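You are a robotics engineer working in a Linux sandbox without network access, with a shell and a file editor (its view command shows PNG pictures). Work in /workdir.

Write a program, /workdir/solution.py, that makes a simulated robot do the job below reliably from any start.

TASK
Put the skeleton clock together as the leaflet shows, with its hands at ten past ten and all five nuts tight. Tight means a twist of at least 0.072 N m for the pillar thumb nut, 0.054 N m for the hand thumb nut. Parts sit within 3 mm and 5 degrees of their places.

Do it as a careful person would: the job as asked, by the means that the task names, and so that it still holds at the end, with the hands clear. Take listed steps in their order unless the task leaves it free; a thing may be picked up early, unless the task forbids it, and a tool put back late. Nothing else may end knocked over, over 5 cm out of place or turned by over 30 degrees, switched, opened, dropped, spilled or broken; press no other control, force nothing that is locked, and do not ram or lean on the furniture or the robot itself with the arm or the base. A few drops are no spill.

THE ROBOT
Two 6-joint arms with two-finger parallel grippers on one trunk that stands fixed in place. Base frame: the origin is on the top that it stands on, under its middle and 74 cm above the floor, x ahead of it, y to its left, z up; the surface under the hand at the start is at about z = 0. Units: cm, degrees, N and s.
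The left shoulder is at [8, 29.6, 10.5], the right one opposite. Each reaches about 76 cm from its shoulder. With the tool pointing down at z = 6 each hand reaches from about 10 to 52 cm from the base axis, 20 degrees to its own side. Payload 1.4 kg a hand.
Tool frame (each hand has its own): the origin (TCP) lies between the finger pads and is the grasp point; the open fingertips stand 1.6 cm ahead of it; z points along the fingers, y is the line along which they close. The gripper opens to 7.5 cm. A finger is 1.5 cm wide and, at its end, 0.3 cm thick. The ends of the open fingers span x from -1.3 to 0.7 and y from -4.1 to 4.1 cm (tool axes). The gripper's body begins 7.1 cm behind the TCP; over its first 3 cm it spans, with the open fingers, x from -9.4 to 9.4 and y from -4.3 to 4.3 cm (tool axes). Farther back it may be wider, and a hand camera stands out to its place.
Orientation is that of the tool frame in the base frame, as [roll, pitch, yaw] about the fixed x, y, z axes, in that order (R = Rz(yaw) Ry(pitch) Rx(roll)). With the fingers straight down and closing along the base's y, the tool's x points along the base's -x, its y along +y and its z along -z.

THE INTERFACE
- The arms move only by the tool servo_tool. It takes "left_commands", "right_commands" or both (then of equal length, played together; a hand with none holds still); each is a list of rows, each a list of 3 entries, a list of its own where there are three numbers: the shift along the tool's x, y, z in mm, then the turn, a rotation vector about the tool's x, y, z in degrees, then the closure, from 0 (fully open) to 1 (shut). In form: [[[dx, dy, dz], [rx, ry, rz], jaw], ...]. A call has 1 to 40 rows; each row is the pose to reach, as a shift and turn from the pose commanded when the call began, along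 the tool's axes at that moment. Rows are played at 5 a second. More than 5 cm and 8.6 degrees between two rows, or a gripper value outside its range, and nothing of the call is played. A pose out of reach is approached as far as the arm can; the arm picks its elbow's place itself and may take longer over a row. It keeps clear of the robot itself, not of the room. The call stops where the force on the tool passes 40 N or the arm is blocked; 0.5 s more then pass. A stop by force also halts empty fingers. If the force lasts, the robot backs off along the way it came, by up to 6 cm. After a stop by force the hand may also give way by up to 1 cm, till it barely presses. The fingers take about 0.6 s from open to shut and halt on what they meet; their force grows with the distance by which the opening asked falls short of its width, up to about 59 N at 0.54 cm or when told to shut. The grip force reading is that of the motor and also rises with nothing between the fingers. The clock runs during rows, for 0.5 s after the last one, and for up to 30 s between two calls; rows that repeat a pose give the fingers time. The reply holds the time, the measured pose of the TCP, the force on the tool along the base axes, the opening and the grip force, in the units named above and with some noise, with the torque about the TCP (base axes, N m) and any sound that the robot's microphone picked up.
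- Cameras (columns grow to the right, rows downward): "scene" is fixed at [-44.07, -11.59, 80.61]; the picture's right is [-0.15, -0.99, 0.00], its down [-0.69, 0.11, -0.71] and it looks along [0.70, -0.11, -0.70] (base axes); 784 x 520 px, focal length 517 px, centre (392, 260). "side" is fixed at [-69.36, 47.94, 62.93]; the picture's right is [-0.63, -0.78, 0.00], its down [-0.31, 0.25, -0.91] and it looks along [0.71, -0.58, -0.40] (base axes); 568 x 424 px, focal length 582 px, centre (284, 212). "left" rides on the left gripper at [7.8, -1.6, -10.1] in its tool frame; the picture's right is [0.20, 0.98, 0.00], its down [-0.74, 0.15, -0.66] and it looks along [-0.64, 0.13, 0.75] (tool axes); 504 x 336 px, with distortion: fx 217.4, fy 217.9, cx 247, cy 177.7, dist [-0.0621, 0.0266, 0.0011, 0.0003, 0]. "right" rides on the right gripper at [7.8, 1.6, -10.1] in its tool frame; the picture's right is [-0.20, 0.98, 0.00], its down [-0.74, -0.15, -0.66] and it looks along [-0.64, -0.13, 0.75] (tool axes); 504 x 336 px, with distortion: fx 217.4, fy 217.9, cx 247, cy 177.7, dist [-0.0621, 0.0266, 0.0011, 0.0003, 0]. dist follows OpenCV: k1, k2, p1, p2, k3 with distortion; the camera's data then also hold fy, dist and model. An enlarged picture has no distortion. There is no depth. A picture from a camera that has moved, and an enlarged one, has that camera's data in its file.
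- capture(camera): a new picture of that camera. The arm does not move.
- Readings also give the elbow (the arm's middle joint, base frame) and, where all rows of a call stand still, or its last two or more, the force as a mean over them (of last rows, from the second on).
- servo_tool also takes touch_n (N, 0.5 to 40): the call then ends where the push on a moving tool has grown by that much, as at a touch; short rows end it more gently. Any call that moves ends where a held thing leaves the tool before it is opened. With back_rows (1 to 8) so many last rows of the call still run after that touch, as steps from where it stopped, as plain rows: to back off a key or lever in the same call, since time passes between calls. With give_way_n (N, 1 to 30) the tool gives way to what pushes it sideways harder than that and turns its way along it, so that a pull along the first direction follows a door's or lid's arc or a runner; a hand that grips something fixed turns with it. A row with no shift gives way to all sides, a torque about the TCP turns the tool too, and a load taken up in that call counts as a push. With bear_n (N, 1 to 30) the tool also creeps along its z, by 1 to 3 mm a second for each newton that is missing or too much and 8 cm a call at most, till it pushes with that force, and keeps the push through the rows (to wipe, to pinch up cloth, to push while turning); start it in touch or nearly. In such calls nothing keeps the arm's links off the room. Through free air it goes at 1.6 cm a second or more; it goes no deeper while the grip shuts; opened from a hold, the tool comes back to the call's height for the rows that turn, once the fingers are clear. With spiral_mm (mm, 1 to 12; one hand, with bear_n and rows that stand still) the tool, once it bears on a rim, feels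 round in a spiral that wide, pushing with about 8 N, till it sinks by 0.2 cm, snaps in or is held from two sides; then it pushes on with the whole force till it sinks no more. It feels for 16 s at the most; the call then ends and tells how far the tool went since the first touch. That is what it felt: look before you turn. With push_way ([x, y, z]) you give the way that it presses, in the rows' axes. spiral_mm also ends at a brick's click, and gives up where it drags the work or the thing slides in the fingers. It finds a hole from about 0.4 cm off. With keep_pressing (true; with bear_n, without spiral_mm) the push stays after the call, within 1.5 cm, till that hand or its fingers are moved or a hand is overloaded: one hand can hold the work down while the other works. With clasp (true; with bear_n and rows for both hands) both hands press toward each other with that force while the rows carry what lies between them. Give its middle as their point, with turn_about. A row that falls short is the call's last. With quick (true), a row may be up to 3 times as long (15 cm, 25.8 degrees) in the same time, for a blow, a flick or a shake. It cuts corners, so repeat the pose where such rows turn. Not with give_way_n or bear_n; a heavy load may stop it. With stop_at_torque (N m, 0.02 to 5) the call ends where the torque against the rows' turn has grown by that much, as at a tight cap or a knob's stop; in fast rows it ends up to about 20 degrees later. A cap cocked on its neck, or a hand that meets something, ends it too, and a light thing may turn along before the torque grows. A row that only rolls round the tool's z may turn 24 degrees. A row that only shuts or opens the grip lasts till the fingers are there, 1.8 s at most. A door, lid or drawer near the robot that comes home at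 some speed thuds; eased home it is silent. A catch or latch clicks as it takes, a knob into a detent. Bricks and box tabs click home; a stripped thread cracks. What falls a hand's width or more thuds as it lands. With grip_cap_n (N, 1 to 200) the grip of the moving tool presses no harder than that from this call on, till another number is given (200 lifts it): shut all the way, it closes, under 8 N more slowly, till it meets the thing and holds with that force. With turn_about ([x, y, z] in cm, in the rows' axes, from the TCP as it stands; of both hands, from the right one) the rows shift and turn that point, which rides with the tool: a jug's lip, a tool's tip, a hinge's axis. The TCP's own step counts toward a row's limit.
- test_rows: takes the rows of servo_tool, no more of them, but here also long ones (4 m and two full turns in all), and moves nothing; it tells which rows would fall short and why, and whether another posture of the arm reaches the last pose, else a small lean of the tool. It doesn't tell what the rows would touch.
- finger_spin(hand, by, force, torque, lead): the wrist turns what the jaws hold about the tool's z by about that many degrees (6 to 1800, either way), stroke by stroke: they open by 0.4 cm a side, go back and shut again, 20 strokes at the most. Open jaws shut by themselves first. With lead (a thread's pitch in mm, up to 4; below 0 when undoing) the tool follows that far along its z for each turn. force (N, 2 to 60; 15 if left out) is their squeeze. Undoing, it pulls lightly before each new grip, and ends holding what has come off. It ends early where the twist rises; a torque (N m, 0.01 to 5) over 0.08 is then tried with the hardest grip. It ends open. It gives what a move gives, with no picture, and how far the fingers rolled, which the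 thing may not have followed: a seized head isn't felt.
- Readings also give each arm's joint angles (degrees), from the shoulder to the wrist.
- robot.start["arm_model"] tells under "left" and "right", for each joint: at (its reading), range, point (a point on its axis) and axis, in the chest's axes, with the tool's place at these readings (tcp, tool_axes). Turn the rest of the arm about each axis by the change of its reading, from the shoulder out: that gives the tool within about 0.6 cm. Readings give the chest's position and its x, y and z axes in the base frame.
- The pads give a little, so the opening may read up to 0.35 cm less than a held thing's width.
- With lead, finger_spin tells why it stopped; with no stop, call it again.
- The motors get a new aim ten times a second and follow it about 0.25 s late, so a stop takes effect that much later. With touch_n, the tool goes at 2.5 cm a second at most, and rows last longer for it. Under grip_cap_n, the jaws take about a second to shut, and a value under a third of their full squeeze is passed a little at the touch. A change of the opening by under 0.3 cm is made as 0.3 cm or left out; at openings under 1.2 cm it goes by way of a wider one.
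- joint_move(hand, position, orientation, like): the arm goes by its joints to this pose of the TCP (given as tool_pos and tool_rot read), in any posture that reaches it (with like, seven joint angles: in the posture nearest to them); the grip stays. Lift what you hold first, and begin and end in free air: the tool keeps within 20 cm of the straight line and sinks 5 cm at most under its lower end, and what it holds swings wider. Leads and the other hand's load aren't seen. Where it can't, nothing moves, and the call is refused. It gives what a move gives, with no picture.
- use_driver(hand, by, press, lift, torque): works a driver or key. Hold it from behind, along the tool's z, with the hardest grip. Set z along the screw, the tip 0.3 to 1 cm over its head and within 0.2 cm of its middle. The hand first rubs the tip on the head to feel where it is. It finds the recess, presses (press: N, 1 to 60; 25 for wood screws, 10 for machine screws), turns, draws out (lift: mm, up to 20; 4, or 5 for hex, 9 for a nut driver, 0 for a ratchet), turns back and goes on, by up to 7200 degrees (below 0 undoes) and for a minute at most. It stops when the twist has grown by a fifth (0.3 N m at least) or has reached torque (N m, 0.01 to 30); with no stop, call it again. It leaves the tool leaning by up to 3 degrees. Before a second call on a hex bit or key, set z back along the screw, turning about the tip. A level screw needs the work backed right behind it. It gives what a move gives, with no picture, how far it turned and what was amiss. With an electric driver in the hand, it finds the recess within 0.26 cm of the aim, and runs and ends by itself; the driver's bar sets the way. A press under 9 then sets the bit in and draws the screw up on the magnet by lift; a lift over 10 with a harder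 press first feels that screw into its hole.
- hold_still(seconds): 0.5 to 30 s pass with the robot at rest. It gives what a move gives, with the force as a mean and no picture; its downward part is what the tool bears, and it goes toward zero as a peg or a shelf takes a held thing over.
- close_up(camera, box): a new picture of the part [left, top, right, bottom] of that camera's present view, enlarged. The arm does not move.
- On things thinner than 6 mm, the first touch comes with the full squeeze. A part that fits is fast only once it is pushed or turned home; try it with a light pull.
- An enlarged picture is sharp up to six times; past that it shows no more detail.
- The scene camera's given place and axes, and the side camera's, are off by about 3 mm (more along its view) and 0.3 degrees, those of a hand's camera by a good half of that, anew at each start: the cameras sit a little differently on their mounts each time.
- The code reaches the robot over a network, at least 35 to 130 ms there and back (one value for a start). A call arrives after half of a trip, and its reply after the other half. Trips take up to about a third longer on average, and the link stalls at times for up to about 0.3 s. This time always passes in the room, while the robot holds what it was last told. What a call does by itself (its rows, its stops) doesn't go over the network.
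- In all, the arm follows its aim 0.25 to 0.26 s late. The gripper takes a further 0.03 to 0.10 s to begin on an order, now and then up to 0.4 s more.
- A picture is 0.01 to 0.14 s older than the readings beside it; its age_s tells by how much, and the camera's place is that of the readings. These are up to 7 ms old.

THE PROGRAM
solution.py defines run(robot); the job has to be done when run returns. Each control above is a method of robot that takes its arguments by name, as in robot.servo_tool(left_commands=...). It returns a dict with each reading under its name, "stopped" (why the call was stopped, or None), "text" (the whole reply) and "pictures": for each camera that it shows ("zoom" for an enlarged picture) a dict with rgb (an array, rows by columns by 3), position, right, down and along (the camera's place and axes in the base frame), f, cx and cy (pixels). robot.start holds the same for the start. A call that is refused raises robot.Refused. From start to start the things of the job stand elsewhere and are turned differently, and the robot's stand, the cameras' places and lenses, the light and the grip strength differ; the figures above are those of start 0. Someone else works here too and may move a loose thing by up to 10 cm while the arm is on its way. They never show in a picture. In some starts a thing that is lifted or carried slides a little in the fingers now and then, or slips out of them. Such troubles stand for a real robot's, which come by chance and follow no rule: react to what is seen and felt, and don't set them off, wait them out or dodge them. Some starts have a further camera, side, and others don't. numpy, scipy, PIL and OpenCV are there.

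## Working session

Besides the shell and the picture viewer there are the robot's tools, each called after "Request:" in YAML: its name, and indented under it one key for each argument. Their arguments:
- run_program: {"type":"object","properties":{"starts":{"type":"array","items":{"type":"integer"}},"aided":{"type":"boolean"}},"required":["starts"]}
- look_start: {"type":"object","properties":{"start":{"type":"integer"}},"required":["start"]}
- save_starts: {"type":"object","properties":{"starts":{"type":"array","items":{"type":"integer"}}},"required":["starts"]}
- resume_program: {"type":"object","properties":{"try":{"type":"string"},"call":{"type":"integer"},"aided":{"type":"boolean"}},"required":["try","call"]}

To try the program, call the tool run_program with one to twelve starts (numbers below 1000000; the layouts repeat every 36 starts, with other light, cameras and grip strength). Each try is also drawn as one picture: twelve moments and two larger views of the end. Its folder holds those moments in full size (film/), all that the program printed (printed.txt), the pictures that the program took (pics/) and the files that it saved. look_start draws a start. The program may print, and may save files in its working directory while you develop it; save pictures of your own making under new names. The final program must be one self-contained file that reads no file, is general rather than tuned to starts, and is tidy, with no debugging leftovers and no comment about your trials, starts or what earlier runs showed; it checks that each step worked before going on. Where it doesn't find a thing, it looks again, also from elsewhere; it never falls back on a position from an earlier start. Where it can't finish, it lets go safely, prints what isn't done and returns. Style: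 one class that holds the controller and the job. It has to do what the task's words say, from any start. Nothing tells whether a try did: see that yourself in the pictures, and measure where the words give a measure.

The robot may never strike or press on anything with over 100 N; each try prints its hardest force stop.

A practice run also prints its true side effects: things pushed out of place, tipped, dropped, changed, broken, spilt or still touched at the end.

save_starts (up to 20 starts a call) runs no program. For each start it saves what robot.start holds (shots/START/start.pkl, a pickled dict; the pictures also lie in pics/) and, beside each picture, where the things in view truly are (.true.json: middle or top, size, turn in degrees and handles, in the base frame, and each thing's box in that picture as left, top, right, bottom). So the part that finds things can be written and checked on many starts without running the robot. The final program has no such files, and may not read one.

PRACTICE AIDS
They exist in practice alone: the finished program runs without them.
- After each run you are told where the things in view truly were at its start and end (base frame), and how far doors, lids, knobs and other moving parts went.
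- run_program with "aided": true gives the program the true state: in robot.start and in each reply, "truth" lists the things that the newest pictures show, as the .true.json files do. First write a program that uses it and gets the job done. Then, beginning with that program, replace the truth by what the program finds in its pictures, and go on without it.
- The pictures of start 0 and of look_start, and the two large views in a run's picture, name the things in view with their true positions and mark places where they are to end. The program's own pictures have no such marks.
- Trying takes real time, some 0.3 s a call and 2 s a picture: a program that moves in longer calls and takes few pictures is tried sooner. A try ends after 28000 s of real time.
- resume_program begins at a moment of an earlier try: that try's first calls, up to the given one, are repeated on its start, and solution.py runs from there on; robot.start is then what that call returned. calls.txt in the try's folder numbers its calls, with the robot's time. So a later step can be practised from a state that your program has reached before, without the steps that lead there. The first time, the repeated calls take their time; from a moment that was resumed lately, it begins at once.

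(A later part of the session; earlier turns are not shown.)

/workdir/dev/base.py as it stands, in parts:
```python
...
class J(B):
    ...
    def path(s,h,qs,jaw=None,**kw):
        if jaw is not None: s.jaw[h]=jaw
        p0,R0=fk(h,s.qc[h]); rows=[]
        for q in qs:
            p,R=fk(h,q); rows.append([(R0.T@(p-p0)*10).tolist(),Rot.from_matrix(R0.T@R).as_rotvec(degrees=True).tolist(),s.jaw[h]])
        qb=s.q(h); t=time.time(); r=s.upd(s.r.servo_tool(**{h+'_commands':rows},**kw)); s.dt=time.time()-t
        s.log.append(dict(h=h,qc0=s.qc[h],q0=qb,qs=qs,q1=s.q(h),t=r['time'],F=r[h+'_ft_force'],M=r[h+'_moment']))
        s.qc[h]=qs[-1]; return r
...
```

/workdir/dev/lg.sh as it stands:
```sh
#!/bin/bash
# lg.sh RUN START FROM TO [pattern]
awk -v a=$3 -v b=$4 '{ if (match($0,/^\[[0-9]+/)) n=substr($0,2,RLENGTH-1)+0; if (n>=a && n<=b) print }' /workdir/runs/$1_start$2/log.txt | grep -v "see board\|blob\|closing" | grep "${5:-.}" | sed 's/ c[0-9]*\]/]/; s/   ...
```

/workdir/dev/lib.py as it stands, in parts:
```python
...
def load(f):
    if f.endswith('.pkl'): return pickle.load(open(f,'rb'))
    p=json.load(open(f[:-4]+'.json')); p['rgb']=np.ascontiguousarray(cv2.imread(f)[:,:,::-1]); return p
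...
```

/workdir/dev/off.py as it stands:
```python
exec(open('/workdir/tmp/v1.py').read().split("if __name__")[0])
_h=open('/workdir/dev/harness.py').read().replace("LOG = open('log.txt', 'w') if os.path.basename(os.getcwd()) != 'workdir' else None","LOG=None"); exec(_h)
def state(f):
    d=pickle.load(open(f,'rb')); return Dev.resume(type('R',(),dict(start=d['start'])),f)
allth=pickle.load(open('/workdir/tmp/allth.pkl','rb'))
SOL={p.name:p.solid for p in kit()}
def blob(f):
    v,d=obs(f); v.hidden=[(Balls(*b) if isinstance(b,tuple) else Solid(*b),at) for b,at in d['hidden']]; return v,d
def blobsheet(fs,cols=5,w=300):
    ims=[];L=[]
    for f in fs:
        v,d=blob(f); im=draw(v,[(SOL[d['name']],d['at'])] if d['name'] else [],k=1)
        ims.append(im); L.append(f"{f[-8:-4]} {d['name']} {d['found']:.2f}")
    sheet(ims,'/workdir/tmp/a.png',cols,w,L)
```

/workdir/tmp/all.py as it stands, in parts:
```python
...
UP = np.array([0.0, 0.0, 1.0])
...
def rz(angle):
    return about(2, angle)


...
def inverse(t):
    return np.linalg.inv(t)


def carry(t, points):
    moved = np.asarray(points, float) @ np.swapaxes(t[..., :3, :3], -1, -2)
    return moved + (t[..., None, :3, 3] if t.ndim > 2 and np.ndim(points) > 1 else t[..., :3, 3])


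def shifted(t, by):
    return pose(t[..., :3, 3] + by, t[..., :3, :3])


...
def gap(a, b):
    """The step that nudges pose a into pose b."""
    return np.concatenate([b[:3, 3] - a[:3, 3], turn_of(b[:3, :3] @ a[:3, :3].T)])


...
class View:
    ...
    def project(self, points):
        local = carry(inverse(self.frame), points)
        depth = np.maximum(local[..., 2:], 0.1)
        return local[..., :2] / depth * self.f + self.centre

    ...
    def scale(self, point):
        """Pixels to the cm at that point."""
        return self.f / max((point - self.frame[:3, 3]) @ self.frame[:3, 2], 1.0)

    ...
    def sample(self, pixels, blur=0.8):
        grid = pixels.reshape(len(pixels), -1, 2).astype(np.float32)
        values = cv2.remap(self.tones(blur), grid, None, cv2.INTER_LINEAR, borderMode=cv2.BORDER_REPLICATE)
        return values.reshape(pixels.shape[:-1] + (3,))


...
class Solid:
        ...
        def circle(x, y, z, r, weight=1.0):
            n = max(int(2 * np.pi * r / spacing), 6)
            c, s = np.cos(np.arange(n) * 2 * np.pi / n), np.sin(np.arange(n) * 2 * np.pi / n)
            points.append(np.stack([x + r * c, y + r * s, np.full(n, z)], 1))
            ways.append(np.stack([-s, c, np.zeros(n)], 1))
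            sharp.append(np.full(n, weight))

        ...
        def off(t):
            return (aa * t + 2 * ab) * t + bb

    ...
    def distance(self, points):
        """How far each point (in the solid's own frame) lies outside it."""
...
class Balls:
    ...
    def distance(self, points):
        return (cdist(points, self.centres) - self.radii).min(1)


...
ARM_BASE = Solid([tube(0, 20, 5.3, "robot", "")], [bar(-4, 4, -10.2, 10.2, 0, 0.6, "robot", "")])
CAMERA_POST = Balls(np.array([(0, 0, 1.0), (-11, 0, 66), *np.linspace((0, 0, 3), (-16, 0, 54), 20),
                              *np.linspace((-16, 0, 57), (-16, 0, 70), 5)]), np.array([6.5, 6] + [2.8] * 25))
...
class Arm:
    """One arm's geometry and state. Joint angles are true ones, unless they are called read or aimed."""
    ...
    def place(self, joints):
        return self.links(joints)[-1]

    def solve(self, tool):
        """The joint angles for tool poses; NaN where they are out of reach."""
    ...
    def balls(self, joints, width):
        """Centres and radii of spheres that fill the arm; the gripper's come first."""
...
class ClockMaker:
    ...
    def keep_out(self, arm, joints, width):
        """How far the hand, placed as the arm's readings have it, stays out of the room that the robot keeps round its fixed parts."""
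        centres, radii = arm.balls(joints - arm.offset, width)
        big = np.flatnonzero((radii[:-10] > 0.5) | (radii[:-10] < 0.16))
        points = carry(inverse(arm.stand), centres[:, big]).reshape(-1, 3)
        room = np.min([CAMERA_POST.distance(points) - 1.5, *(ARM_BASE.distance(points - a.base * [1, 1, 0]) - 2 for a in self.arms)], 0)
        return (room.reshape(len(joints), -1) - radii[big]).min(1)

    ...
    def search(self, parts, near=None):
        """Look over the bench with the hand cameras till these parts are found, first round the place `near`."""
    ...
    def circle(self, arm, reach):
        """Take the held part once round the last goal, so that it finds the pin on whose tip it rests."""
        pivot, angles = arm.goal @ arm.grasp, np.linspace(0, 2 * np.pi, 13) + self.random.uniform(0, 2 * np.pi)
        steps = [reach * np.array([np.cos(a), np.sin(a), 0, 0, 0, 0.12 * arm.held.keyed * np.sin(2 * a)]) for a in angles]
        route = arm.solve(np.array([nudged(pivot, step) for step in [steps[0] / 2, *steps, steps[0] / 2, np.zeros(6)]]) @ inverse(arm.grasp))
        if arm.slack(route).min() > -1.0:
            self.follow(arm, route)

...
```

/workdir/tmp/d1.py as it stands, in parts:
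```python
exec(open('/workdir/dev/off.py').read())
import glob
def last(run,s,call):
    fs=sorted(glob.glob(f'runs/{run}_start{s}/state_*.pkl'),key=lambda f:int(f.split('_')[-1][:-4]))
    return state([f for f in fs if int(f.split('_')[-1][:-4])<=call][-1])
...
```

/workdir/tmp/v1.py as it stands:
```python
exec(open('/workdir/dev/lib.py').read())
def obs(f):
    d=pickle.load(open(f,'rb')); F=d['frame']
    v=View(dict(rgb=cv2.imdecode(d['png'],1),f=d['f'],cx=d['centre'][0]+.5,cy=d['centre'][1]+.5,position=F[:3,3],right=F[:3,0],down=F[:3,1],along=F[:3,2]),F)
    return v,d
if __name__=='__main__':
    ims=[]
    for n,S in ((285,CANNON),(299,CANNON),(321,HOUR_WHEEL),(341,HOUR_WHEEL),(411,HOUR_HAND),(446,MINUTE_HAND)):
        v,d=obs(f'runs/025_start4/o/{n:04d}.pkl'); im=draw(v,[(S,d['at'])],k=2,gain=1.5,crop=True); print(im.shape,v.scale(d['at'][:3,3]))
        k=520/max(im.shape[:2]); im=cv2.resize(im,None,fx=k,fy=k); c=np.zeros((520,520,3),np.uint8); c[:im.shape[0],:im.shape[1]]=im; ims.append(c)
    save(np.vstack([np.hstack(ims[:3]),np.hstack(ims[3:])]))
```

```bash
cd /workdir; W=200 dev/lg.sh 040 24 1140 1180 "plan"; cat > tmp/k1.py <<'EOF'
exec(open('/workdir/tmp/d1.py').read().split("if __name__")[0])
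c=last('040',24,1141); a=c.arms[0]; print(np.degrees(a.offset), gap(np.eye(4),a.stand)*[1,1,1,57,57,57])
import re
for l in open('runs/040_start24/log.txt'):
    if 'plan cannon' in l:
        q=np.radians([float(x) for x in re.findall(r'\[([^\]]*)\]',l)[-2].split()])
        for rise in (1.4,3.4,0):
            j=a.solve(shifted(a.place(q),UP*rise)); cs,r=a.balls(j-a.offset,2.86); P=carry(inverse(a.stand),cs)
            d=ARM_BASE.distance(P[:-10]-a.base*[1,1,0])-r[:-10]; i=d.argmin()
            own=np.linalg.norm(cs[:-10,None]-cs[None,-5:],axis=2)-r[:-10,None]-r[-5:]
            print(rise,'base',round(d[i],2),i,(P[i]-a.base*[1,1,0]).round(1),r[i],'own',own.min().round(1),np.unravel_index(own.argmin(),own.shape),'cam',(P[2]-a.base*[1,1,0]).round(1),'keep',c.keep_out(a,j[None],2.86))
        print()
EOF
python3 tmp/k1.py
```

```text
[1140 t2062] plan cannon pinion left False [12. 48. 0.] 25.0 [ 75.07 6.22 39.59 -21.84 6.82 -14.8 ] [ 82.84 15.37 28.98 -23.82 -14.37 33.33]
[1147 t2076] plan cannon pinion left True [29.46 17.65 8.32] 12.0 [ 67.23 -13.91 50.32 -27.09 7.46 -37.77] [-11.66 -6.06 26.23 -24.79 -10.96 112.91]
[1154 t2087] plan cannon pinion left False [12. 48. 0.] 25.0 [ 97.03 7.59 37.61 -20.49 -2.9 6.16] [ 82.84 15.37 28.98 -23.82 -14.37 33.33]
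[1161 t2101] plan cannon pinion left True [29.46 17.65 8.32] 12.0 [106.51 -9.57 47.24 -27.09 -5.5 26.64] [-11.66 -6.06 26.23 -24.79 -10.96 112.91]
[1168 t2114] plan cannon pinion left True [29.46 17.65 8.32] 32.0 [ 65.72 -23.33 54.26 -17.52 29.32 116.23] [-28.28 -16.86 34.7 -49.47 4.89 7.67]
[1175 t2126] plan cannon pinion left False [12. 48. 0.] 25.0 [ 60.06 1.24 45.45 -25.21 12.95 -29.37] [ 82.84 15.37 28.98 -23.82 -14.37 33.33]
[-1.39 -0.03  0.15 -4.72 -0.48  2.89] [-2.04 -0.16  0.45 -0.14  0.01  1.19]
1.4 base 2.45 2 [-0.8  9.7 20.2] 2.0 own 0.7 (np.int64(2), np.int64(3)) cam [-0.8  9.7 20.2] keep [0.45]
3.4 base 2.96 2 [-0.8  9.7 22.2] 2.0 own 1.0 (np.int64(2), np.int64(3)) cam [-0.8  9.7 22.2] keep [0.96]
0 base 2.22 31 [-2.1 12.4  3. ] 0.15 own 0.7 (np.int64(2), np.int64(3)) cam [-0.8  9.7 18.8] keep [0.22]

1.4 base 2.43 2 [-5.2  8.2 19.3] 2.0 own 3.6 (np.int64(2), np.int64(4)) cam [-5.2  8.2 19.3] keep [0.43]
3.4 base 2.62 2 [-5.2  8.2 21.3] 2.0 own 3.9 (np.int64(2), np.int64(3)) cam [-5.2  8.2 21.3] keep [0.62]
0 base 2.25 30 [-2.1 12.4  3. ] 0.15 own 3.1 (np.int64(2), np.int64(4)) cam [-5.2  8.2 17.9] keep [0.25]

1.4 base 2.83 2 [ 1.  10.1 20.4] 2.0 own 0.7 (np.int64(2), np.int64(3)) cam [ 1.  10.1 20.4] keep [0.83]
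3.4 base 3.37 2 [ 1.  10.1 22.4] 2.0 own 1.1 (np.int64(2), np.int64(3)) cam [ 1.  10.1 22.4] keep [1.37]
0 base 2.47 31 [-2.2 11.   3.2] 0.15 own 0.7 (np.int64(2), np.int64(3)) cam [ 1.  10.1 19. ] keep [0.47]

1.4 base 2.47 2 [ 4.6  8.6 19.2] 2.0 own 3.2 (np.int64(2), np.int64(4)) cam [ 4.6  8.6 19.2] keep [0.47]
3.4 base 2.61 2 [ 4.6  8.6 21.2] 2.0 own 3.5 (np.int64(2), np.int64(3)) cam [ 4.6  8.6 21.2] keep [0.61]
0 base 2.09 34 [ 0.8 12.2  2.8] 0.15 own 2.8 (np.int64(2), np.int64(4)) cam [ 4.6  8.6 17.8] keep [0.09]

1.4 base 2.02 19 [ 1.6  8.8 14.6] 1.6 own 3.0 (np.int64(19), np.int64(4)) cam [13.  12.4 10.2] keep [0.02]
3.4 base 2.01 19 [ 1.6  8.8 16.6] 1.6 own 3.2 (np.int64(19), np.int64(4)) cam [13.  12.4 12.2] keep [0.01]
0 base 2.03 19 [ 1.6  8.8 13.2] 1.6 own 3.1 (np.int64(13), np.int64(4)) cam [13.  12.4  8.8] keep [0.03]

1.4 base 3.19 31 [-1.3 13.2  3.9] 0.15 own 2.8 (np.int64(2), np.int64(3)) cam [-1.8 10.5 19.8] keep [1.19]
3.4 base 3.66 2 [-1.8 10.5 21.8] 2.0 own 3.1 (np.int64(2), np.int64(3)) cam [-1.8 10.5 21.8] keep [1.66]
0 base 1.97 34 [ 0.1 10.4  2.7] 0.15 own 2.9 (np.int64(2), np.int64(3)) cam [-1.8 10.5 18.4] keep [-0.03]
```

```bash
cd /workdir; ls runs/040_start24/film | tail -3; python3 - <<'EOF'
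import cv2,glob
f=sorted(glob.glob('runs/040_start24/film/*'))[-1]; im=cv2.imread(f); print(f,im.shape)
a=cv2.imread('runs/040_start24/film.png'); print(a.shape)
EOF
```

```text
09_1436s.png
10_1784s.png
11_2151s.png
runs/040_start24/film/11_2151s.png (400, 640, 3)
(1000, 1280, 3)
```

```bash
cd /workdir; cat > tmp/k2.py <<'EOF'
exec(open('/workdir/dev/off.py').read())
import re,glob,collections
st,out=pickle.load(open(glob.glob('runs/039*/probe.pkl')[0],'rb'))
A={n:Arm(n,st) for n in('left','right')}
print(collections.Counter(re.sub(r'[-0-9.]+','#',t)[:90] for _,_,t in out).most_common(8))
rows=[]
for n,qs,t in out:
    m=re.search(r'row (\d+): ([^;)]*)',t)
    if not m or 'body' not in m[2]: continue
    k=int(m[1])-1
    if k<9: continue
    a=A[n]; cs,r=a.balls(qs[k],3.0); P=cs[:-10]; r=r[:-10]
    d=ARM_BASE.distance(P-a.base*[1,1,0])-r; dp=CAMERA_POST.distance(P)-r
    if d.min()<dp.min()+1: i=d.argmin(); rows.append((i,d[i],*(P[i]-a.base*[1,1,0]),np.linalg.norm(a.place(qs[k])[:3,3]-a.place(qs[k-1])[:3,3])))
for r in sorted(rows): print(np.round(r,1))
EOF
python3 tmp/k2.py | head -120
```

```text
[('every row is in reach', 204), ('left hand would fall short: row #, #, #, #, #, #, #, #, #, #, #, #, #, #, #, #, #, #, #, #', 82), ('right hand would fall short: row #, #, #, #, #, #, #, #, #, #, #, #, #, #, #, #, #, #, #, ', 74), ("left hand would fall short: row # (row #: the arm would meet the robot's body; short by # ", 12), ("right hand would fall short: row #, #, #, #, #, #, # (row #: the arm would meet the robot'", 10), ('right hand would fall short: row #, #, #, #, #, #, #, #, #, #, #, #, # (row #: the arm wou', 9), ('right hand would fall short: row #, #, #, #, #, #, #, #, #, #, #, # (row #: the arm would ', 9), ('left hand would fall short: row #, #, #, #, #,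 #, #, #, # (row #: the arm would meet the r', 8)]
[ 2.  -3.   2.3  2.9 17.8  0.4]
[ 2.  -2.5 -3.6 -3.  17.6  0.4]
[ 2.  -1.3  1.   6.  16.   0.4]
[ 2.  -1.2  4.7 -3.9 14.2  0.4]
[ 2.  -1.2  1.4  5.9 16.   0.4]
[ 2.  -1.2  0.9  1.4 20.8  0.4]
[ 2.  -0.5 -3.6 -5.7 13.4  0.4]
[ 2.  -0.5  4.8 -4.7 12.7  0.4]
[ 2.  -0.5  5.6 -4.  12.3  0.4]
[ 2.  -0.4  4.9  4.9 12.7  0.4]
[ 2.  -0.3  5.6 -4.1 11.2  0.4]
[ 2.  -0.1  7.   1.6 13.5  0.5]
[ 2.  -0.   1.3  7.2 12.5  0.5]
[ 2.  -0.   4.3  5.9 10.4  0.4]
[ 2.   0.   6.5  3.4 11.2  0.4]
[ 2.   0.   4.9 -5.5 16.2  0.4]
[ 2.   0.1  6.6  3.2 16.9  0.4]
[ 2.   0.1  6.1  4.2 10.6  0.4]
[ 2.   0.1  7.2 -1.9 17.2  0.4]
[ 2.   0.1 -1.8 -7.2 18.5  0.4]
[ 2.   0.2  5.1  5.5 16.2  0.4]
[ 2.   0.3  4.8  5.8 12.   0.5]
[ 2.   0.4  2.4  7.3 17.8  0.4]
[2.  0.4 5.  5.8 8.9 0.5]
[ 2.   0.4 -1.8 -7.5  9.4  0.5]
[2.  0.5 3.9 9.8 3.1 0.4]
[ 2.   0.6 -1.5 12.6  3.2  0.4]
[  2.    0.7  -6.  -10.2   3.3   0.4]
[ 2.   0.8  6.6  4.8 16.5  0.4]
[ 2.   2.3  2.6 11.7  4.9  0.5]
[ 2.   2.3 -1.2  9.6 12.8  0.4]
[ 2.   3.2 -7.8 -7.  17.   0.4]
[  2.    3.2   4.7 -10.1   5.8   0.5]
[ 2.   3.6  4.  10.6  6.2  0.5]
[ 3.   0.5  3.2 -6.3 15.9  0.4]
[ 8.   1.2 -5.7 12.9  3.3  0.4]
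[10.   1.4  5.7  8.   3.5  0.4]
[11.   1.9  4.9 -7.3 10.   0.4]
[17.   0.4  7.  -2.  14.   0.4]
[17.   0.4  7.1  1.7 14.4  0.4]
[23.  -0.8  5.9 -1.5  8.   0.4]
[23.  -0.1  6.   3.3  9.7  0.5]
[23.   0.1  3.7  5.9 12.8  0.4]
[23.   0.2  3.2  6.4 11.9  0.4]
[23.   0.4  6.6 -3.   8.8  0.4]
[23.   0.7  5.5  5.2 10.8  0.4]
[23.   1.8  7.3 -4.8 12.2  0.4]
[23.   2.2  0.3  9.1 14.2  0.4]
[25.  -0.4  6.5 -0.  15.3  0.4]
[25.   0.7  7.6 -0.1 11.8  0.4]
[25.   0.8  4.  -6.6 11.9  0.4]
[25.   0.8  7.1 -2.9 12.1  0.4]
[25.   0.9  7.7 -0.2 11.1  0.4]
[25.   1.   2.8  7.4 11.2  0.4]
[25.   1.1  5.6  5.7 10.1  0.4]
[25.   3.3 -0.4 10.1 14.1  0.4]
[26.   5.3  7.5 17.   7.1  0.3]
[29.  -0.7  4.   2.6  3.7  0.4]
[29.   1.3  5.3 -9.4  2.1  0.4]
[ 29.    1.5  -0.9 -11.8   2.2   0.4]
[ 31.    0.5   2.5 -10.8   1.3   0.4]
[32.   0.5 -4.4 10.1  1.3  0.4]
[32.   1.1  3.5 10.2  1.9  0.4]
[32.   1.5  4.6 -8.2  2.2  0.4]
[32.   1.5 -3.3 10.8  2.3  0.5]
[33.   1.1 -2.7 11.2  1.8  0.4]
[ 33.    2.5   2.  -12.5   3.2   0.3]
[34.   1.1 -2.9 10.9  1.8  0.4]
[34.   2.8  6.6 10.6  3.6  0.4]
[ 37.    2.   -2.2 -12.4   2.7   0.5]
[38.   1.3  1.5 11.6  1.9  0.4]
[46.   1.7  5.7 -8.2  2.5  0.4]
[ 50.    2.    3.1 -12.4   2.5   0.3]
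[ 50.    3.9   6.4 -14.3   4.6   0.4]
[53.   1.8  3.7 12.2  2.7  0.2]
[ 61.    1.    2.6 -11.5   2.    0.4]
[65.   2.9  2.4 13.6  3.6  0.3]
[65.   3.1  4.  13.6  4.2  0.3]
[67.   0.5  4.8 10.   1.6  0.4]
[ 70.    0.4   4.3 -10.6   1.5   0.4]
[78.   6.2 10.2 17.2  6.6  0.4]
[83.   1.3  7.4 -1.7  8.1  0.4]
[89.  -0.8  6.8  4.3 19.   0.4]
```

```bash
cd /workdir; cat > tmp/k3.py <<'EOF'
exec(open('/workdir/dev/off.py').read())
import re,glob,collections
from scipy.optimize import least_squares
st,out=pickle.load(open(glob.glob('runs/039*/probe.pkl')[0],'rb'))
A={n:Arm(n,st) for n in('left','right')}
B=[];OK=[]
print(collections.Counter(m[1] for _,_,t in out for m in [re.search(r'row \d+: ([^;)]*)',t)] if m))
print([t for _,_,t in out if 'body' in t][3])
for n,qs,t in out:
    a=A[n]; m=re.search(r'fall short: row (\d+)',t); k=int(m[1])-1 if m else 40
    if k<10: continue
    why=re.search(r'row (\d+): ([^;)]*)',t)
    cs,r=a.balls(qs[[k-1,min(k,39)]],3.0); P=cs[:,:-10]-a.base*[1,1,0]; r=r[:-10]
    dp=(CAMERA_POST.distance(cs[1,:-10])-r).min()
    if m and 'body' in why[2] and dp>3.5: B.append((P.mean(0),r,int(why[1])-1-k))
    else: OK.append((P[0],r))
print(len(B),len(OK),collections.Counter(b[2] for b in B).most_common(5))
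def dist(p,P,r):
    R,H,bx,by,bz,m,rc=p; r=r.copy(); r[2]=rc
    o=np.hypot(P[...,0],P[...,1])-R; v=P[...,2]-H
    d1=np.hypot(np.maximum(o,0),np.maximum(v,0))+np.minimum(np.maximum(o,v),0)
    q=np.abs(P)-[bx,by,bz]; d2=np.linalg.norm(np.maximum(q,0),axis=-1)+np.minimum(q.max(-1),0)
    return np.stack([(d1-r).min(-1)-m,(d2-r).min(-1)-m],-1)
PB=np.array([b[0] for b in B]); PO=np.array([o[0] for o in OK]); r=B[0][1]
def res(p): return np.concatenate([dist(p,PB,r).min(-1),np.minimum(dist(p,PO,r).min(-1),0)])
for p0 in ([4,18,4,10,2,1,2],[5,12,4,10,1,1.5,2],[3,8,4,10,1,1.5,2]):
    f=least_squares(res,p0,loss='soft_l1',f_scale=.3); d=dist(f.x,PB,r); print(f.x.round(2),f.cost)
    for k in(0,1): print(k,np.sort(d.min(-1)[d.argmin(-1)==k]).round(1))
    print('ok viol',np.sort(dist(f.x,PO,r).min(-1))[:12].round(1))
EOF
python3 tmp/k3.py
```

```text
Counter({"the arm would meet the robot's body": 261, 'joint 6 at its end (1 is at the shoulder': 38, 'joint 4 at its end (1 is at the shoulder': 14, 'joint 4, 6 at its end (1 is at the shoulder': 3})
left hand would fall short: row 24, 25, 26, 27, 28, 29, 30, 31, 32, 33, 34, 35, 36, 37, 38, 39, 40 (row 24: the arm would meet the robot's body; short by 0.4 cm and 0.0 degrees; no clear posture reaches the last pose from here; it does with the tool turned by [25.0, -12.0, 11.0] degrees about the base axes)
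84 321 [(0, 84)]
[ 20.75  30.3   18.12  25.46  20.36 -14.86   1.5 ] 28.433615066186597
0 [-1.2 -1.2 -1.  -0.9 -0.9 -0.8 -0.5 -0.5 -0.5 -0.4 -0.3 -0.3 -0.3 -0.1 -0.  -0.   0.   0.   0.   0.1  0.1  0.1  0.2  0.2  0.2  0.3  0.3  0.3  0.3  0.4  0.4  0.4  0.5  0.5  0.6  0.7  0.9  0.9  3.
 10.9]
1 [-0.7 -0.6 -0.6 -0.5 -0.4 -0.4 -0.4 -0.4 -0.3 -0.3 -0.3 -0.3 -0.3 -0.3 -0.3 -0.2 -0.2 -0.1 -0.1 -0.  -0.  -0.   0.1  0.1  0.1  0.1  0.2  0.2  0.2  0.2  0.3  0.3  0.4  0.4  0.5  0.6  0.8  3.7  5.5
  6.3 10.6 12.1 13.  13.8]
ok viol [-1.6 -1.1 -0.5 -0.4 -0.3 -0.2 -0.1 -0.1 -0.1  0.   0.1  0.2]
[-0.71 11.45 12.04 29.5  -5.91  6.88  1.32] 18.54268278083017
0 [-1.5 -1.3 -0.8 -0.7 -0.5 -0.5 -0.4 -0.4 -0.4 -0.4 -0.4 -0.3 -0.2 -0.1 -0.1  0.   0.   0.   0.   0.1  0.1  0.1  0.1  0.2  0.2  0.2  0.2  0.2  0.3  0.3  0.3  0.4  0.4  0.6  1.1  1.5  1.9  2.7  2.9
 13.5]
1 [-1.  -0.8 -0.4 -0.3 -0.2 -0.1 -0.1 -0.  -0.  -0.   0.   0.   0.   0.1  0.1  0.1  0.1  0.1  0.2  0.2  0.2  0.2  0.4  0.4  0.5  0.5  0.5  0.6  0.6  0.7  0.8  0.8  1.   1.   1.1  1.1  1.1  1.1  1.4
  2.1  2.1  2.3  2.5  3. ]
ok viol [-1. -1. -1. -1. -1. -1. -1. -1. -1. -1. -1. -1.]
[-0.71 11.45 12.05 29.49 -5.91  6.88  1.32] 18.542670029643233
0 [-1.5 -1.3 -0.8 -0.7 -0.5 -0.5 -0.4 -0.4 -0.4 -0.4 -0.4 -0.3 -0.2 -0.1 -0.1  0.   0.   0.   0.   0.1  0.1  0.1  0.1  0.2  0.2  0.2  0.2  0.2  0.3  0.3  0.3  0.4  0.4  0.6  1.1  1.5  1.9  2.7  2.9
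 13.5]
1 [-1.  -0.8 -0.4 -0.3 -0.2 -0.1 -0.1 -0.  -0.  -0.   0.   0.   0.   0.1  0.1  0.1  0.1  0.1  0.2  0.2  0.2  0.2  0.4  0.4  0.5  0.5  0.5  0.6  0.6  0.7  0.8  0.8  1.   1.   1.1  1.1  1.1  1.1  1.4
  2.1  2.1  2.3  2.5  3. ]
ok viol [-1. -1. -1. -1. -1. -1. -1. -1. -1. -1. -1. -1.]
```

```bash
cd /workdir; cat > tmp/k4.py <<'EOF'
exec(open('/workdir/dev/off.py').read())
import re,glob,collections
st,out=pickle.load(open(glob.glob('runs/039*/probe.pkl')[0],'rb'))
A={n:Arm(n,st) for n in('left','right')}
im=np.full((760,1200,3),255,np.uint8); S=12
def px(p): return (int(600-p[1]*S),int(480-p[0]*S))
def mark(P,r,col,th):
    for p,q in zip(P,r): cv2.circle(im,px(p),max(int(q*S),1),col,th)
for n,qs,t in out:
    a=A[n]; m=re.search(r'fall short: row (\d+)',t); k=int(m[1])-1 if m else 40
    if k<10: continue
    for q in qs[8:k:2]:
        cs,r=a.balls(q,3.0); low=cs[:,2]-r<1.6; mark(cs[low],r[low],(0,200,0),-1)
for n,qs,t in out:
    a=A[n]; m=re.search(r'fall short: row (\d+)',t); k=int(m[1])-1 if m else 40
    if 10<=k<40 and 'body' in t:
        cs,r=a.balls(qs[k],3.0); d=(np.minimum(np.hypot(*(cs[:-10]-a.base)[:,:2].T)-6.3, CAMERA_POST.distance(cs[:-10])+99*(cs[:-10,2]<8)-1.5)-r[:-10]).min()
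        low=cs[:,2]-r<3
        if d>1 and low.any(): i=(cs[:,2]-r).argmin(); mark(cs[low],r[low],(0,0,255),1); cv2.putText(im,f'{cs[i,2]-r[i]:.1f}',px(cs[i]),0,.35,(0,0,0))
for a in A.values(): cv2.rectangle(im,px(a.base+[4,10.2,0]),px(a.base-[4,10.2,0]),(255,0,0),1); print(a.base)
cv2.circle(im,px([0,0]),int(6.5*S),(255,0,0),1)
cv2.imwrite('tmp/a.png',im)
EOF
python3 tmp/k4.py
```

```text
[ 6.   30.   10.49]
[  6.   -30.    10.49]
```

View /workdir/tmp/a.png

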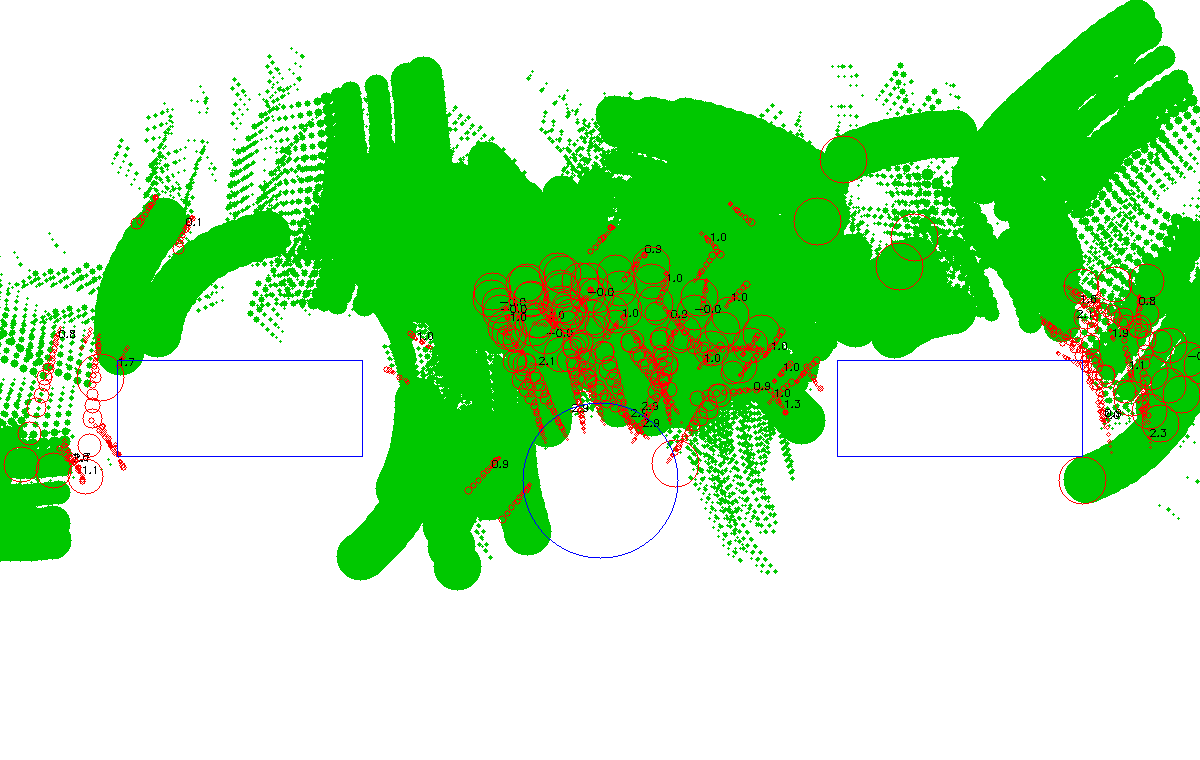

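```bash
cd /workdir; python3 - <<'EOF'
import cv2,glob,numpy as np
im=cv2.imread('runs/040_start24/film/11_2151s.png'); b=cv2.imread('runs/040_start13/film/'+sorted(__import__('os').listdir('runs/040_start13/film'))[-1])
f=cv2.imread('runs/040_start32/film.png')[-400:]
cv2.imwrite('tmp/a.png',np.vstack([np.hstack([im,b]),f]))
EOF
```

```text
(no output)
```

View /workdir/tmp/a.png

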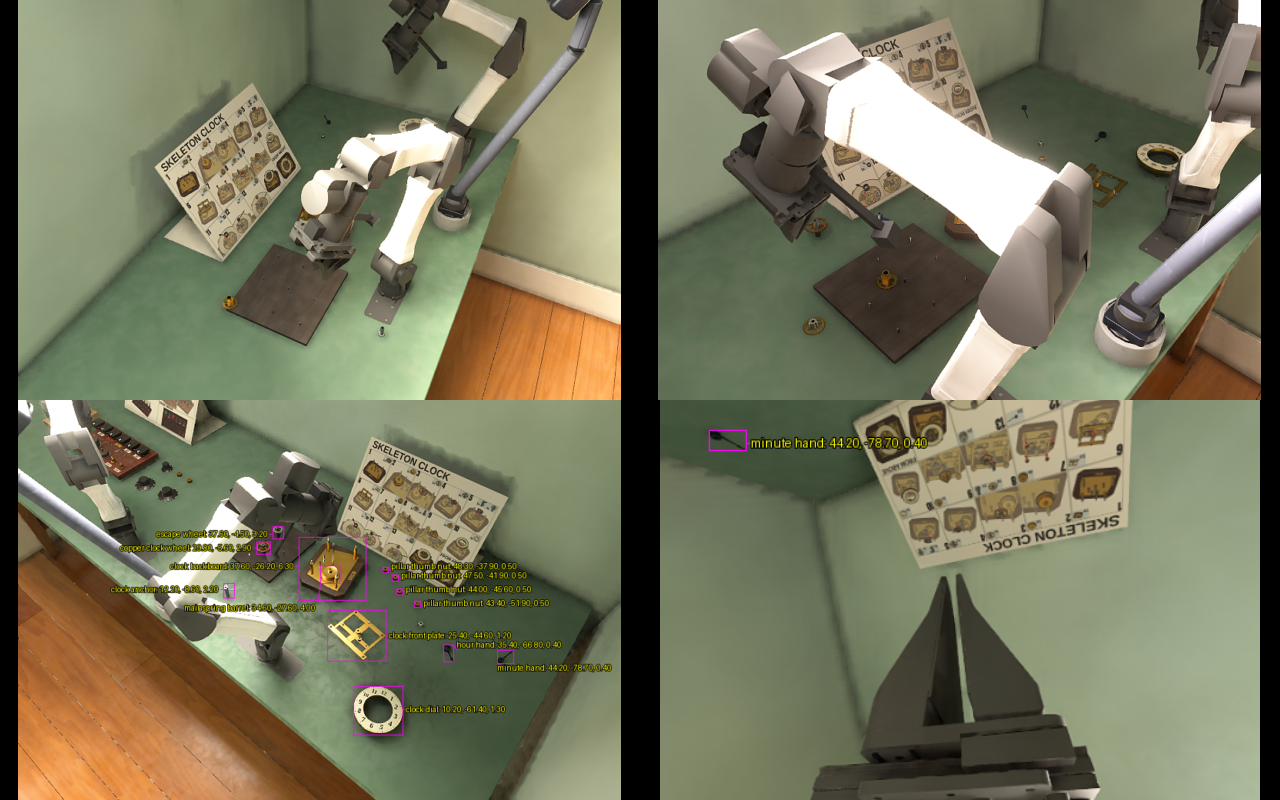

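```bash
cd /workdir; W=150 dev/lg.sh 040 1 1000 1100 "plan\|TROUB\|RESULT\|off\|see dial\|set down\|missed" | head -70; grep -a "\] dial" runs/040_start1/log.txt; tail -32 runs/040_start0/log.txt | cut -c1-170 | grep -v "^    "
```

```text
[1000 t1834] RESULT hour wheel [ 0.01 -0.05 -0.05 0.6 0.44 0. ]
[1000 t1834] plan dial left True [30.55 21.31 7.4 ] 8.0 [-70.37 15.68 16.97 -38.22 5.03 43.81] [-20.1 9.86 7.33 -19.81 -7.58 -66.6 ]
[1002 t1840] see dial [0.87 0.86] [-0.02 0.06 -0.21 0.32 -0.01 -4.51]
[1004 t1844] see dial [0.83 0.78] [ 0.11 0.03 -0.05 0.24 -0.33 0.01]
[1006 t1847] see dial [0.83 0.78] [ 0. -0.01 -0.01 0.2 -0.34 -0.05]
[1008 t1849] see dial [0.81 0.77] [-0.01 0. 0.01 0.21 -0.32 0.03]
[1014 t1859] off [-0.08 0.07 3.74 -0.79 0.38 -0.21] [-1.0, -0.6, -0.1]
[1017 t1862] off [-0.06 0.34 1.76 -0.29 0.2 0.18] [1.6, -0.4, 1.2]
[1020 t1866] off [-0.07 -0.05 1.21 -0.37 0.16 -0.02] [2.0, -1.4, -0.3]
[1023 t1868] off [-0.12 -0.05 0.67 -1.56 2.65 0.36] [1.5, -2.9, 5.1]
[1026 t1870] off [-0.16 -0.05 0.57 -1.1 3.93 0.25] [2.9, -2.0, 5.6]
[1031 t1879] off [-0.16 0.05 0.49 -0.99 5.62 0.79] [1.7, -0.9, 4.1]
[1036 t1889] off [-0.05 0.03 0.52 -0.93 4.63 0.94] [2.3, -0.6, 4.1]
[1040 t1895] off [ 0.04 0.04 0.81 -0.02 0.71 0.92] [-3.3, -0.6, 5.9]
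[1044 t1901] off [0.09 0.06 0.82 0.1 0.75 0.95] [-3.2, 0.1, 6.2]
[1045 t1903] TROUBLE the dial does not go down to its seat
[1051 t1917] set down [-0.21 0.3 -0.05]
[1054 t1920] see dial [0.84 0.81] [ 0.23 0.04 -0.02 -0.21 -0.27 -5.63]
[1056 t1923] plan dial left True [30.53 21.36 7.4 ] 8.0 [-49.26 11.67 22.49 -41.46 -2.65 -15.99] [-17.68 9.02 8.35 -21.52 -6.66 -53.83]
[1058 t1928] see dial [0.85 0.81] [-0.06 0.06 -0.06 0.29 0.01 -0.11]
[1060 t1931] see dial [0.83 0.8 ] [ 0.14 0.11 -0.03 0.24 -0.06 0.32]
[1062 t1935] see dial [0.83 0.78] [ 0.01 -0.01 -0.01 0.25 -0.04 0.04]
[1064 t1938] see dial [0.82 0.77] [-0.01 0.01 0.01 0.26 -0.05 -0.02]
[1066 t1942] see dial [0.83 0.78] [-0. -0.02 -0.02 0.27 -0.03 0.01]
[1068 t1945] see dial [0.83 0.79] [ 0.03 0.01 0.01 0.24 -0.08 0. ]
[1070 t1947] see dial [0.82 0.77] [-0.03 -0.01 -0.01 0.23 -0.05 0.01]
[1076 t1958] off [-0.06 0.09 3.83 -0.21 0.37 -0.61] [0.0, 0.0, 0.6]
[1079 t1961] off [ 0.15 0.09 1.94 0.32 0.12 -0.07] [2.8, -1.2, 1.0]
[1082 t1964] off [ 0.1 0.01 1.35 -0.2 -0.15 -0.04] [2.3, -1.7, -0.1]
[1085 t1967] off [-0.02 0.09 0.43 0.05 0.1 0.05] [1.9, -1.4, -0.3]
[1088 t1969] off [-0.01 0.1 -0.02 0.15 -0.03 0.27] [1.9, -0.7, -0.1]
[1092 t1972] RESULT dial [-0.04 0.11 -0.12 -0.36 -0.28 0.14]
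[1092 t1972] plan hour hand right False [42. 3. 0.] 16.0 [ 15.71 44.42 -20.81 -37.46 6.84 22.29] [ 41.54 48.44 -28.92 -34.65 -2.16 -11.08]
[197 t254 c60] dial (array([12.66, -4.32,  1.25]), 0, -27)
Traceback (most recent call last):
  File "solution.py", line 2020, in run
  File "solution.py", line 2090, in run
  File "solution.py", line 2001, in work
  File "solution.py", line 2087, in fit_part
  File "solution.py", line 1956, in fit_part
  File "solution.py", line 1909, in advance
  File "solution.py", line 1664, in pick
  File "solution.py", line 1229, in see_part
  File "solution.py", line 1140, in find
  File "solution.py", line 469, in slide
ValueError: cannot convert float NaN to integer
```

```bash
cd /workdir; W=200 dev/lg.sh 040 0 1030 1060 | head -12; grep -a "hour hand" runs/040_start0/log.txt | cut -c1-200; cat > tmp/n1.py <<'EOF'
exec(open('/workdir/tmp/d1.py').read().split("if __name__")[0])
c=last('040',0,1053); p=c.parts[14]; print(p.at,np.linalg.eigvalsh(p.spread),np.linalg.eigvalsh(c.doubt)[[0,-1]])
for a in c.arms: print(np.degrees(a.joints))
EOF
python3 tmp/n1.py; tail -8 runs/040_start0/calls.txt; grep -n "def obs" -A12 tmp/v1.py dev/lib.py | head -30
```

```text
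[1030 t1963] see held [0.79 1. ] [-0.01 -0.01 0.02 0.21 0.1 -0.04]
[1030 t1963] off [-0.31 0.04 3.59 -0.6 1.29 0.24] [0.8, 0.4, 0.2]
[1033 t1967] see held [0.8 1. ] [ 0. 0.01 -0. -0.03 -0.03 0.04]
[1033 t1967] off [-0. -0.18 1.99 -0.03 0.06 -0.22] [2.1, -0.7, 1.0]
[1036 t1970] see held [0.8 1. ] [-0. -0. 0. -0.04 0.02 -0.03]
[1036 t1970] off [ 0.03 -0.04 1.4 -0.27 -0.02 -0.26] [2.7, 0.1, 0.3]
[1039 t1973] see held [0.79 1. ] [ 0. -0. 0. -0.05 0.05 0. ]
[1039 t1973] off [-0.02 0.1 0.4 -0. 0.03 0.12] [2.9, -0.2, 0.3]
[1042 t1975] see held [0.79 1. ] [ 0.01 0. -0.01 -0.03 -0.08 -0. ]
[1042 t1975] off [-0.01 0.13 -0.04 0.14 -0.14 0.42] [2.1, 0.2, 0.6]
[1046 t1978] see seated [0.84 0.83] [-0.01 0.09 -0.08 0.08 0.19 0.4 ]
[1046 t1978] RESULT dial [-0.07 0.06 -0.08 -0.07 0.19 0.4 ]
[63 t88 c8]   found [('pillar nut 1', 0.7, [60.0, -41.0]), ('hour hand', 0.23, [61.0, -41.0])]
[64 t88 c8]   found [('pillar nut 1', 0.68, [64.0, -35.0]), ('hour hand', 0.21, [64.0, -34.0])]
[65 t88 c9]   found [('hour hand', 0.73, [67.0, -47.0]), ('hour hand', 0.73, [67.0, -47.0])]
[80 t98 c15]   found [('pillar nut 1', 0.78, [53.0, -27.0]), ('hour hand', 0.23, [53.0, -27.0])]
[81 t98 c15]   found [('pillar nut 1', 0.78, [53.0, -35.0]), ('hour hand', 0.23, [54.0, -35.0])]
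[156 t196 c47] hour hand (array([ 67.5 , -48.16,   0.47]), 0, -176)
[1046 t1978 c112] plan hour hand right False [ 42. -51.   0.] 44.0 [-13.3   61.75 -45.84 -58.62  -8.74  -8.66] [-37.31  15.17  30.04 -82.03  24.56  29.29]
[[ -1.     0.07   0.    67.39]
 [ -0.07  -1.     0.   -46.69]
 [  0.     0.     1.     0.07]
 [  0.     0.     0.     1.  ]] [0.   0.   0.01 0.08 0.2  0.49] [0.   0.09]
[ -0.76 -36.57   3.17 -14.31   1.92  -0.08]
[ 14.39  -2.96  14.21 -23.21   8.95  33.63]
1046 1978.1 s close_up
1047 1984.3 s servo_tool
1048 1984.4 s close_up
1049 1985.4 s servo_tool
1050 1986.8 s servo_tool
1051 1987.8 s servo_tool
1052 1989.1 s servo_tool
1053 1993.8 s servo_tool
tmp/v1.py:2:def obs(f):
tmp/v1.py-3-    d=pickle.load(open(f,'rb')); F=d['frame']
tmp/v1.py-4-    v=View(dict(rgb=cv2.imdecode(d['png'],1),f=d['f'],cx=d['centre'][0]+.5,cy=d['centre'][1]+.5,position=F[:3,3],right=F[:3,0],down=F[:3,1],along=F[:3,2]),F)
tmp/v1.py-5-    return v,d
tmp/v1.py-6-if __name__=='__main__':
tmp/v1.py-7-    ims=[]
tmp/v1.py-8-    for n,S in ((285,CANNON),(299,CANNON),(321,HOUR_WHEEL),(341,HOUR_WHEEL),(411,HOUR_HAND),(446,MINUTE_HAND)):
tmp/v1.py-9-        v,d=obs(f'runs/025_start4/o/{n:04d}.pkl'); im=draw(v,[(S,d['at'])],k=2,gain=1.5,crop=True); print(im.shape,v.scale(d['at'][:3,3]))
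tmp/v1.py-10-        k=520/max(im.shape[:2]); im=cv2.resize(im,None,fx=k,fy=k); c=np.zeros((520,520,3),np.uint8); c[:im.shape[0],:im.shape[1]]=im; ims.append(c)
tmp/v1.py-11-    save(np.vstack([np.hstack(ims[:3]),np.hstack(ims[3:])]))
--
dev/lib.py:48:def obs_of(name):
dev/lib.py-49-    out=[]
dev/lib.py-50-    for d in sorted(glob.glob('/workdir/runs/010_*')):
dev/lib.py-51-        for i,t in enumerate(pickle.load(open(d+'/truth.pkl','rb'))):
dev/lib.py-52-            if t['name']==name and t['tilt']<2:
dev/lib.py-53-                for c in('scene','side'):
dev/lib.py-54-                    try: out.append((View(load(f'{d}/{i:02d}_{c}.pkl')),t,d[-7:]+c))
dev/lib.py-55-                    except FileNotFoundError: pass
dev/lib.py-56-    return out
dev/lib.py-57-def rectify(v,T,half,z,k):
dev/lib.py-58-    a=np.arange(-half,half,1/k); X,Y=np.meshgrid(a,-a); px=v.project(carry(T,np.stack([X,Y,X*0+z],-1))).astype(np.float32)
dev/lib.py-59-    im=cv2.remap(v.rgb,px,None,cv2.INTER_CUBIC).copy()
dev/lib.py-60-    for g in range(-int(half),int(half)+1):
```

```bash
cd /workdir; cat > tmp/r1.py <<'EOF'
exec(open('/workdir/dev/off.py').read())
import glob,re
def match(view,at):
        face = np.zeros((120, 120), np.float32)
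        for hour in range(1, 13):
            x, y = 60 + 45 * np.sin(hour * np.pi / 6), 60 - 45 * np.cos(hour * np.pi / 6)
            cv2.putText(face, str(hour), (int(x - 3.5 * len(str(hour))), int(y + 5)), cv2.FONT_HERSHEY_COMPLEX_SMALL, 0.55, 1.0)
        ring = np.array([rz(a) @ (r, 0, 2.5) for r in np.linspace(3.8, 5.1, 12) for a in np.radians(np.arange(360))])
        drawn = cv2.remap(cv2.GaussianBlur(face, (0, 0), 1.2), (ring[None, :, :2] * [10, -10] + 59.5).astype(np.float32), None, cv2.INTER_LINEAR)
        tones = view.sample(view.project(carry(at, ring))[None])[0, :, 0].reshape(12, 360)
        paper = cv2.blur(cv2.dilate(np.tile(tones.max(0), 3)[None], np.ones((1, 15))), (15, 1))[:, 360:720]
        ink = paper - tones
        ink /= cv2.blur(cv2.dilate(np.tile(ink.max(0), 3)[None], np.ones((1, 31))), (15, 1))[:, 360:720] + 0.1
        return np.fft.irfft(np.fft.rfft(ink - ink.mean()) * np.conj(np.fft.rfft(drawn.reshape(12, 360)))).sum(0)
if __name__=='__main__':
  L=[]
  for d in sorted(glob.glob('runs/03[3-8]_start*')+glob.glob('runs/040_start*')):
    if not os.path.exists(d+'/log.txt'): continue
    t=open(d+'/log.txt',errors='ignore').read(); s=int(d.split('start')[1])
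    ns=[int(m) for m in re.findall(r'\[(\d+) [^\]]*\]   see dial',t)][:2]+[int(m) for m in re.findall(r'\[(\d+) [^\]]*\] RESULT dial',t)][:1]
    for n in ns:
        f=f'{d}/o/{n:04d}.pkl'; v,o=obs(f); m=match(v,o['at']); k=m.argmax(); far=np.abs((np.arange(360)-k+180)%360-180)>12
        L.append(f); print(d[5:],n,o['name'],round(v.scale(o['at'][:3,3])),(k+180)%360-180,round(m[k]),round(m[far].max()))
  pickle.dump(L,open('tmp/dials.pkl','wb'))
EOF
python3 tmp/r1.py | awk '{printf "%s | ", $0; if (NR%3==0) print ""}'; python3 - <<'EOF'
exec(open('/workdir/dev/off.py').read())
L=pickle.load(open('tmp/dials.pkl','rb')); ims=[]
for f in L[-20:][::2][:8]:
    v,o=obs(f); a=np.arange(-6.2,6.2,.04); X,Y=np.meshgrid(a,-a); px=v.project(carry(o['at'],np.stack([X,Y,X*0+2.5],-1))).astype(np.float32); ims.append(cv2.remap(v.rgb,px,None,cv2.INTER_CUBIC))
cv2.imwrite('tmp/a.png',np.vstack([np.hstack(ims[:4]),np.hstack(ims[4:8])])[:,:,::-1])
EOF
```

```text
036_start33 1028 dial 21 0 71 55 | 036_start33 1030 dial 28 0 81 73 | 036_start33 1063 seated 27 0 52 39 | 
038_start0 450 dial 19 -1 81 62 | 038_start0 452 dial 28 0 77 56 | 038_start0 478 seated 27 0 74 63 | 
038_start10 507 dial 21 0 73 56 | 038_start10 509 dial 27 0 60 47 | 038_start10 535 seated 26 0 72 52 | 
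038_start16 791 dial 20 0 69 54 | 038_start16 793 dial 25 0 66 57 | 038_start16 819 seated 24 -1 79 63 | 
038_start19 797 dial 22 0 77 59 | 038_start19 799 dial 24 0 80 67 | 038_start19 832 seated 24 -6 77 63 | 
038_start26 611 dial 21 -1 76 59 | 038_start26 613 dial 28 0 73 60 | 038_start26 643 seated 27 -1 71 59 | 
038_start3 728 dial 20 0 77 64 | 038_start3 730 dial 25 -1 61 51 | 038_start3 756 seated 25 0 71 58 | 
038_start33 484 dial 21 0 76 58 | 038_start33 486 dial 27 0 78 67 | 038_start33 515 seated 27 0 52 47 | 
038_start5 662 dial 20 6 66 51 | 038_start5 664 dial 25 124 53 50 | 038_start5 705 seated 25 -6 62 45 | 
038_start7 442 dial 19 0 72 54 | 038_start7 444 dial 23 0 65 60 | 038_start7 494 seated 23 0 71 59 | 
040_start0 1018 dial 20 0 82 63 | 040_start0 1020 dial 27 0 75 56 | 040_start0 1046 seated 26 0 75 63 | 
040_start1 1002 dial 19 -150 79 62 | 040_start1 1004 dial 23 -150 76 60 | 040_start1 1092 seated 23 -144 76 61 | 
040_start12 1026 dial 20 0 71 55 | 040_start12 1028 dial 25 0 63 56 | 040_start12 1061 seated 26 0 66 53 | 
040_start15 990 dial 19 0 77 62 | 040_start15 992 dial 23 0 66 57 | 040_start15 1166 seated 24 179 58 53 | 
040_start6 1176 dial 19 0 68 56 | 040_start6 1178 dial 23 0 65 51 | 040_start6 1205 seated 23 97 67 64 | 
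```

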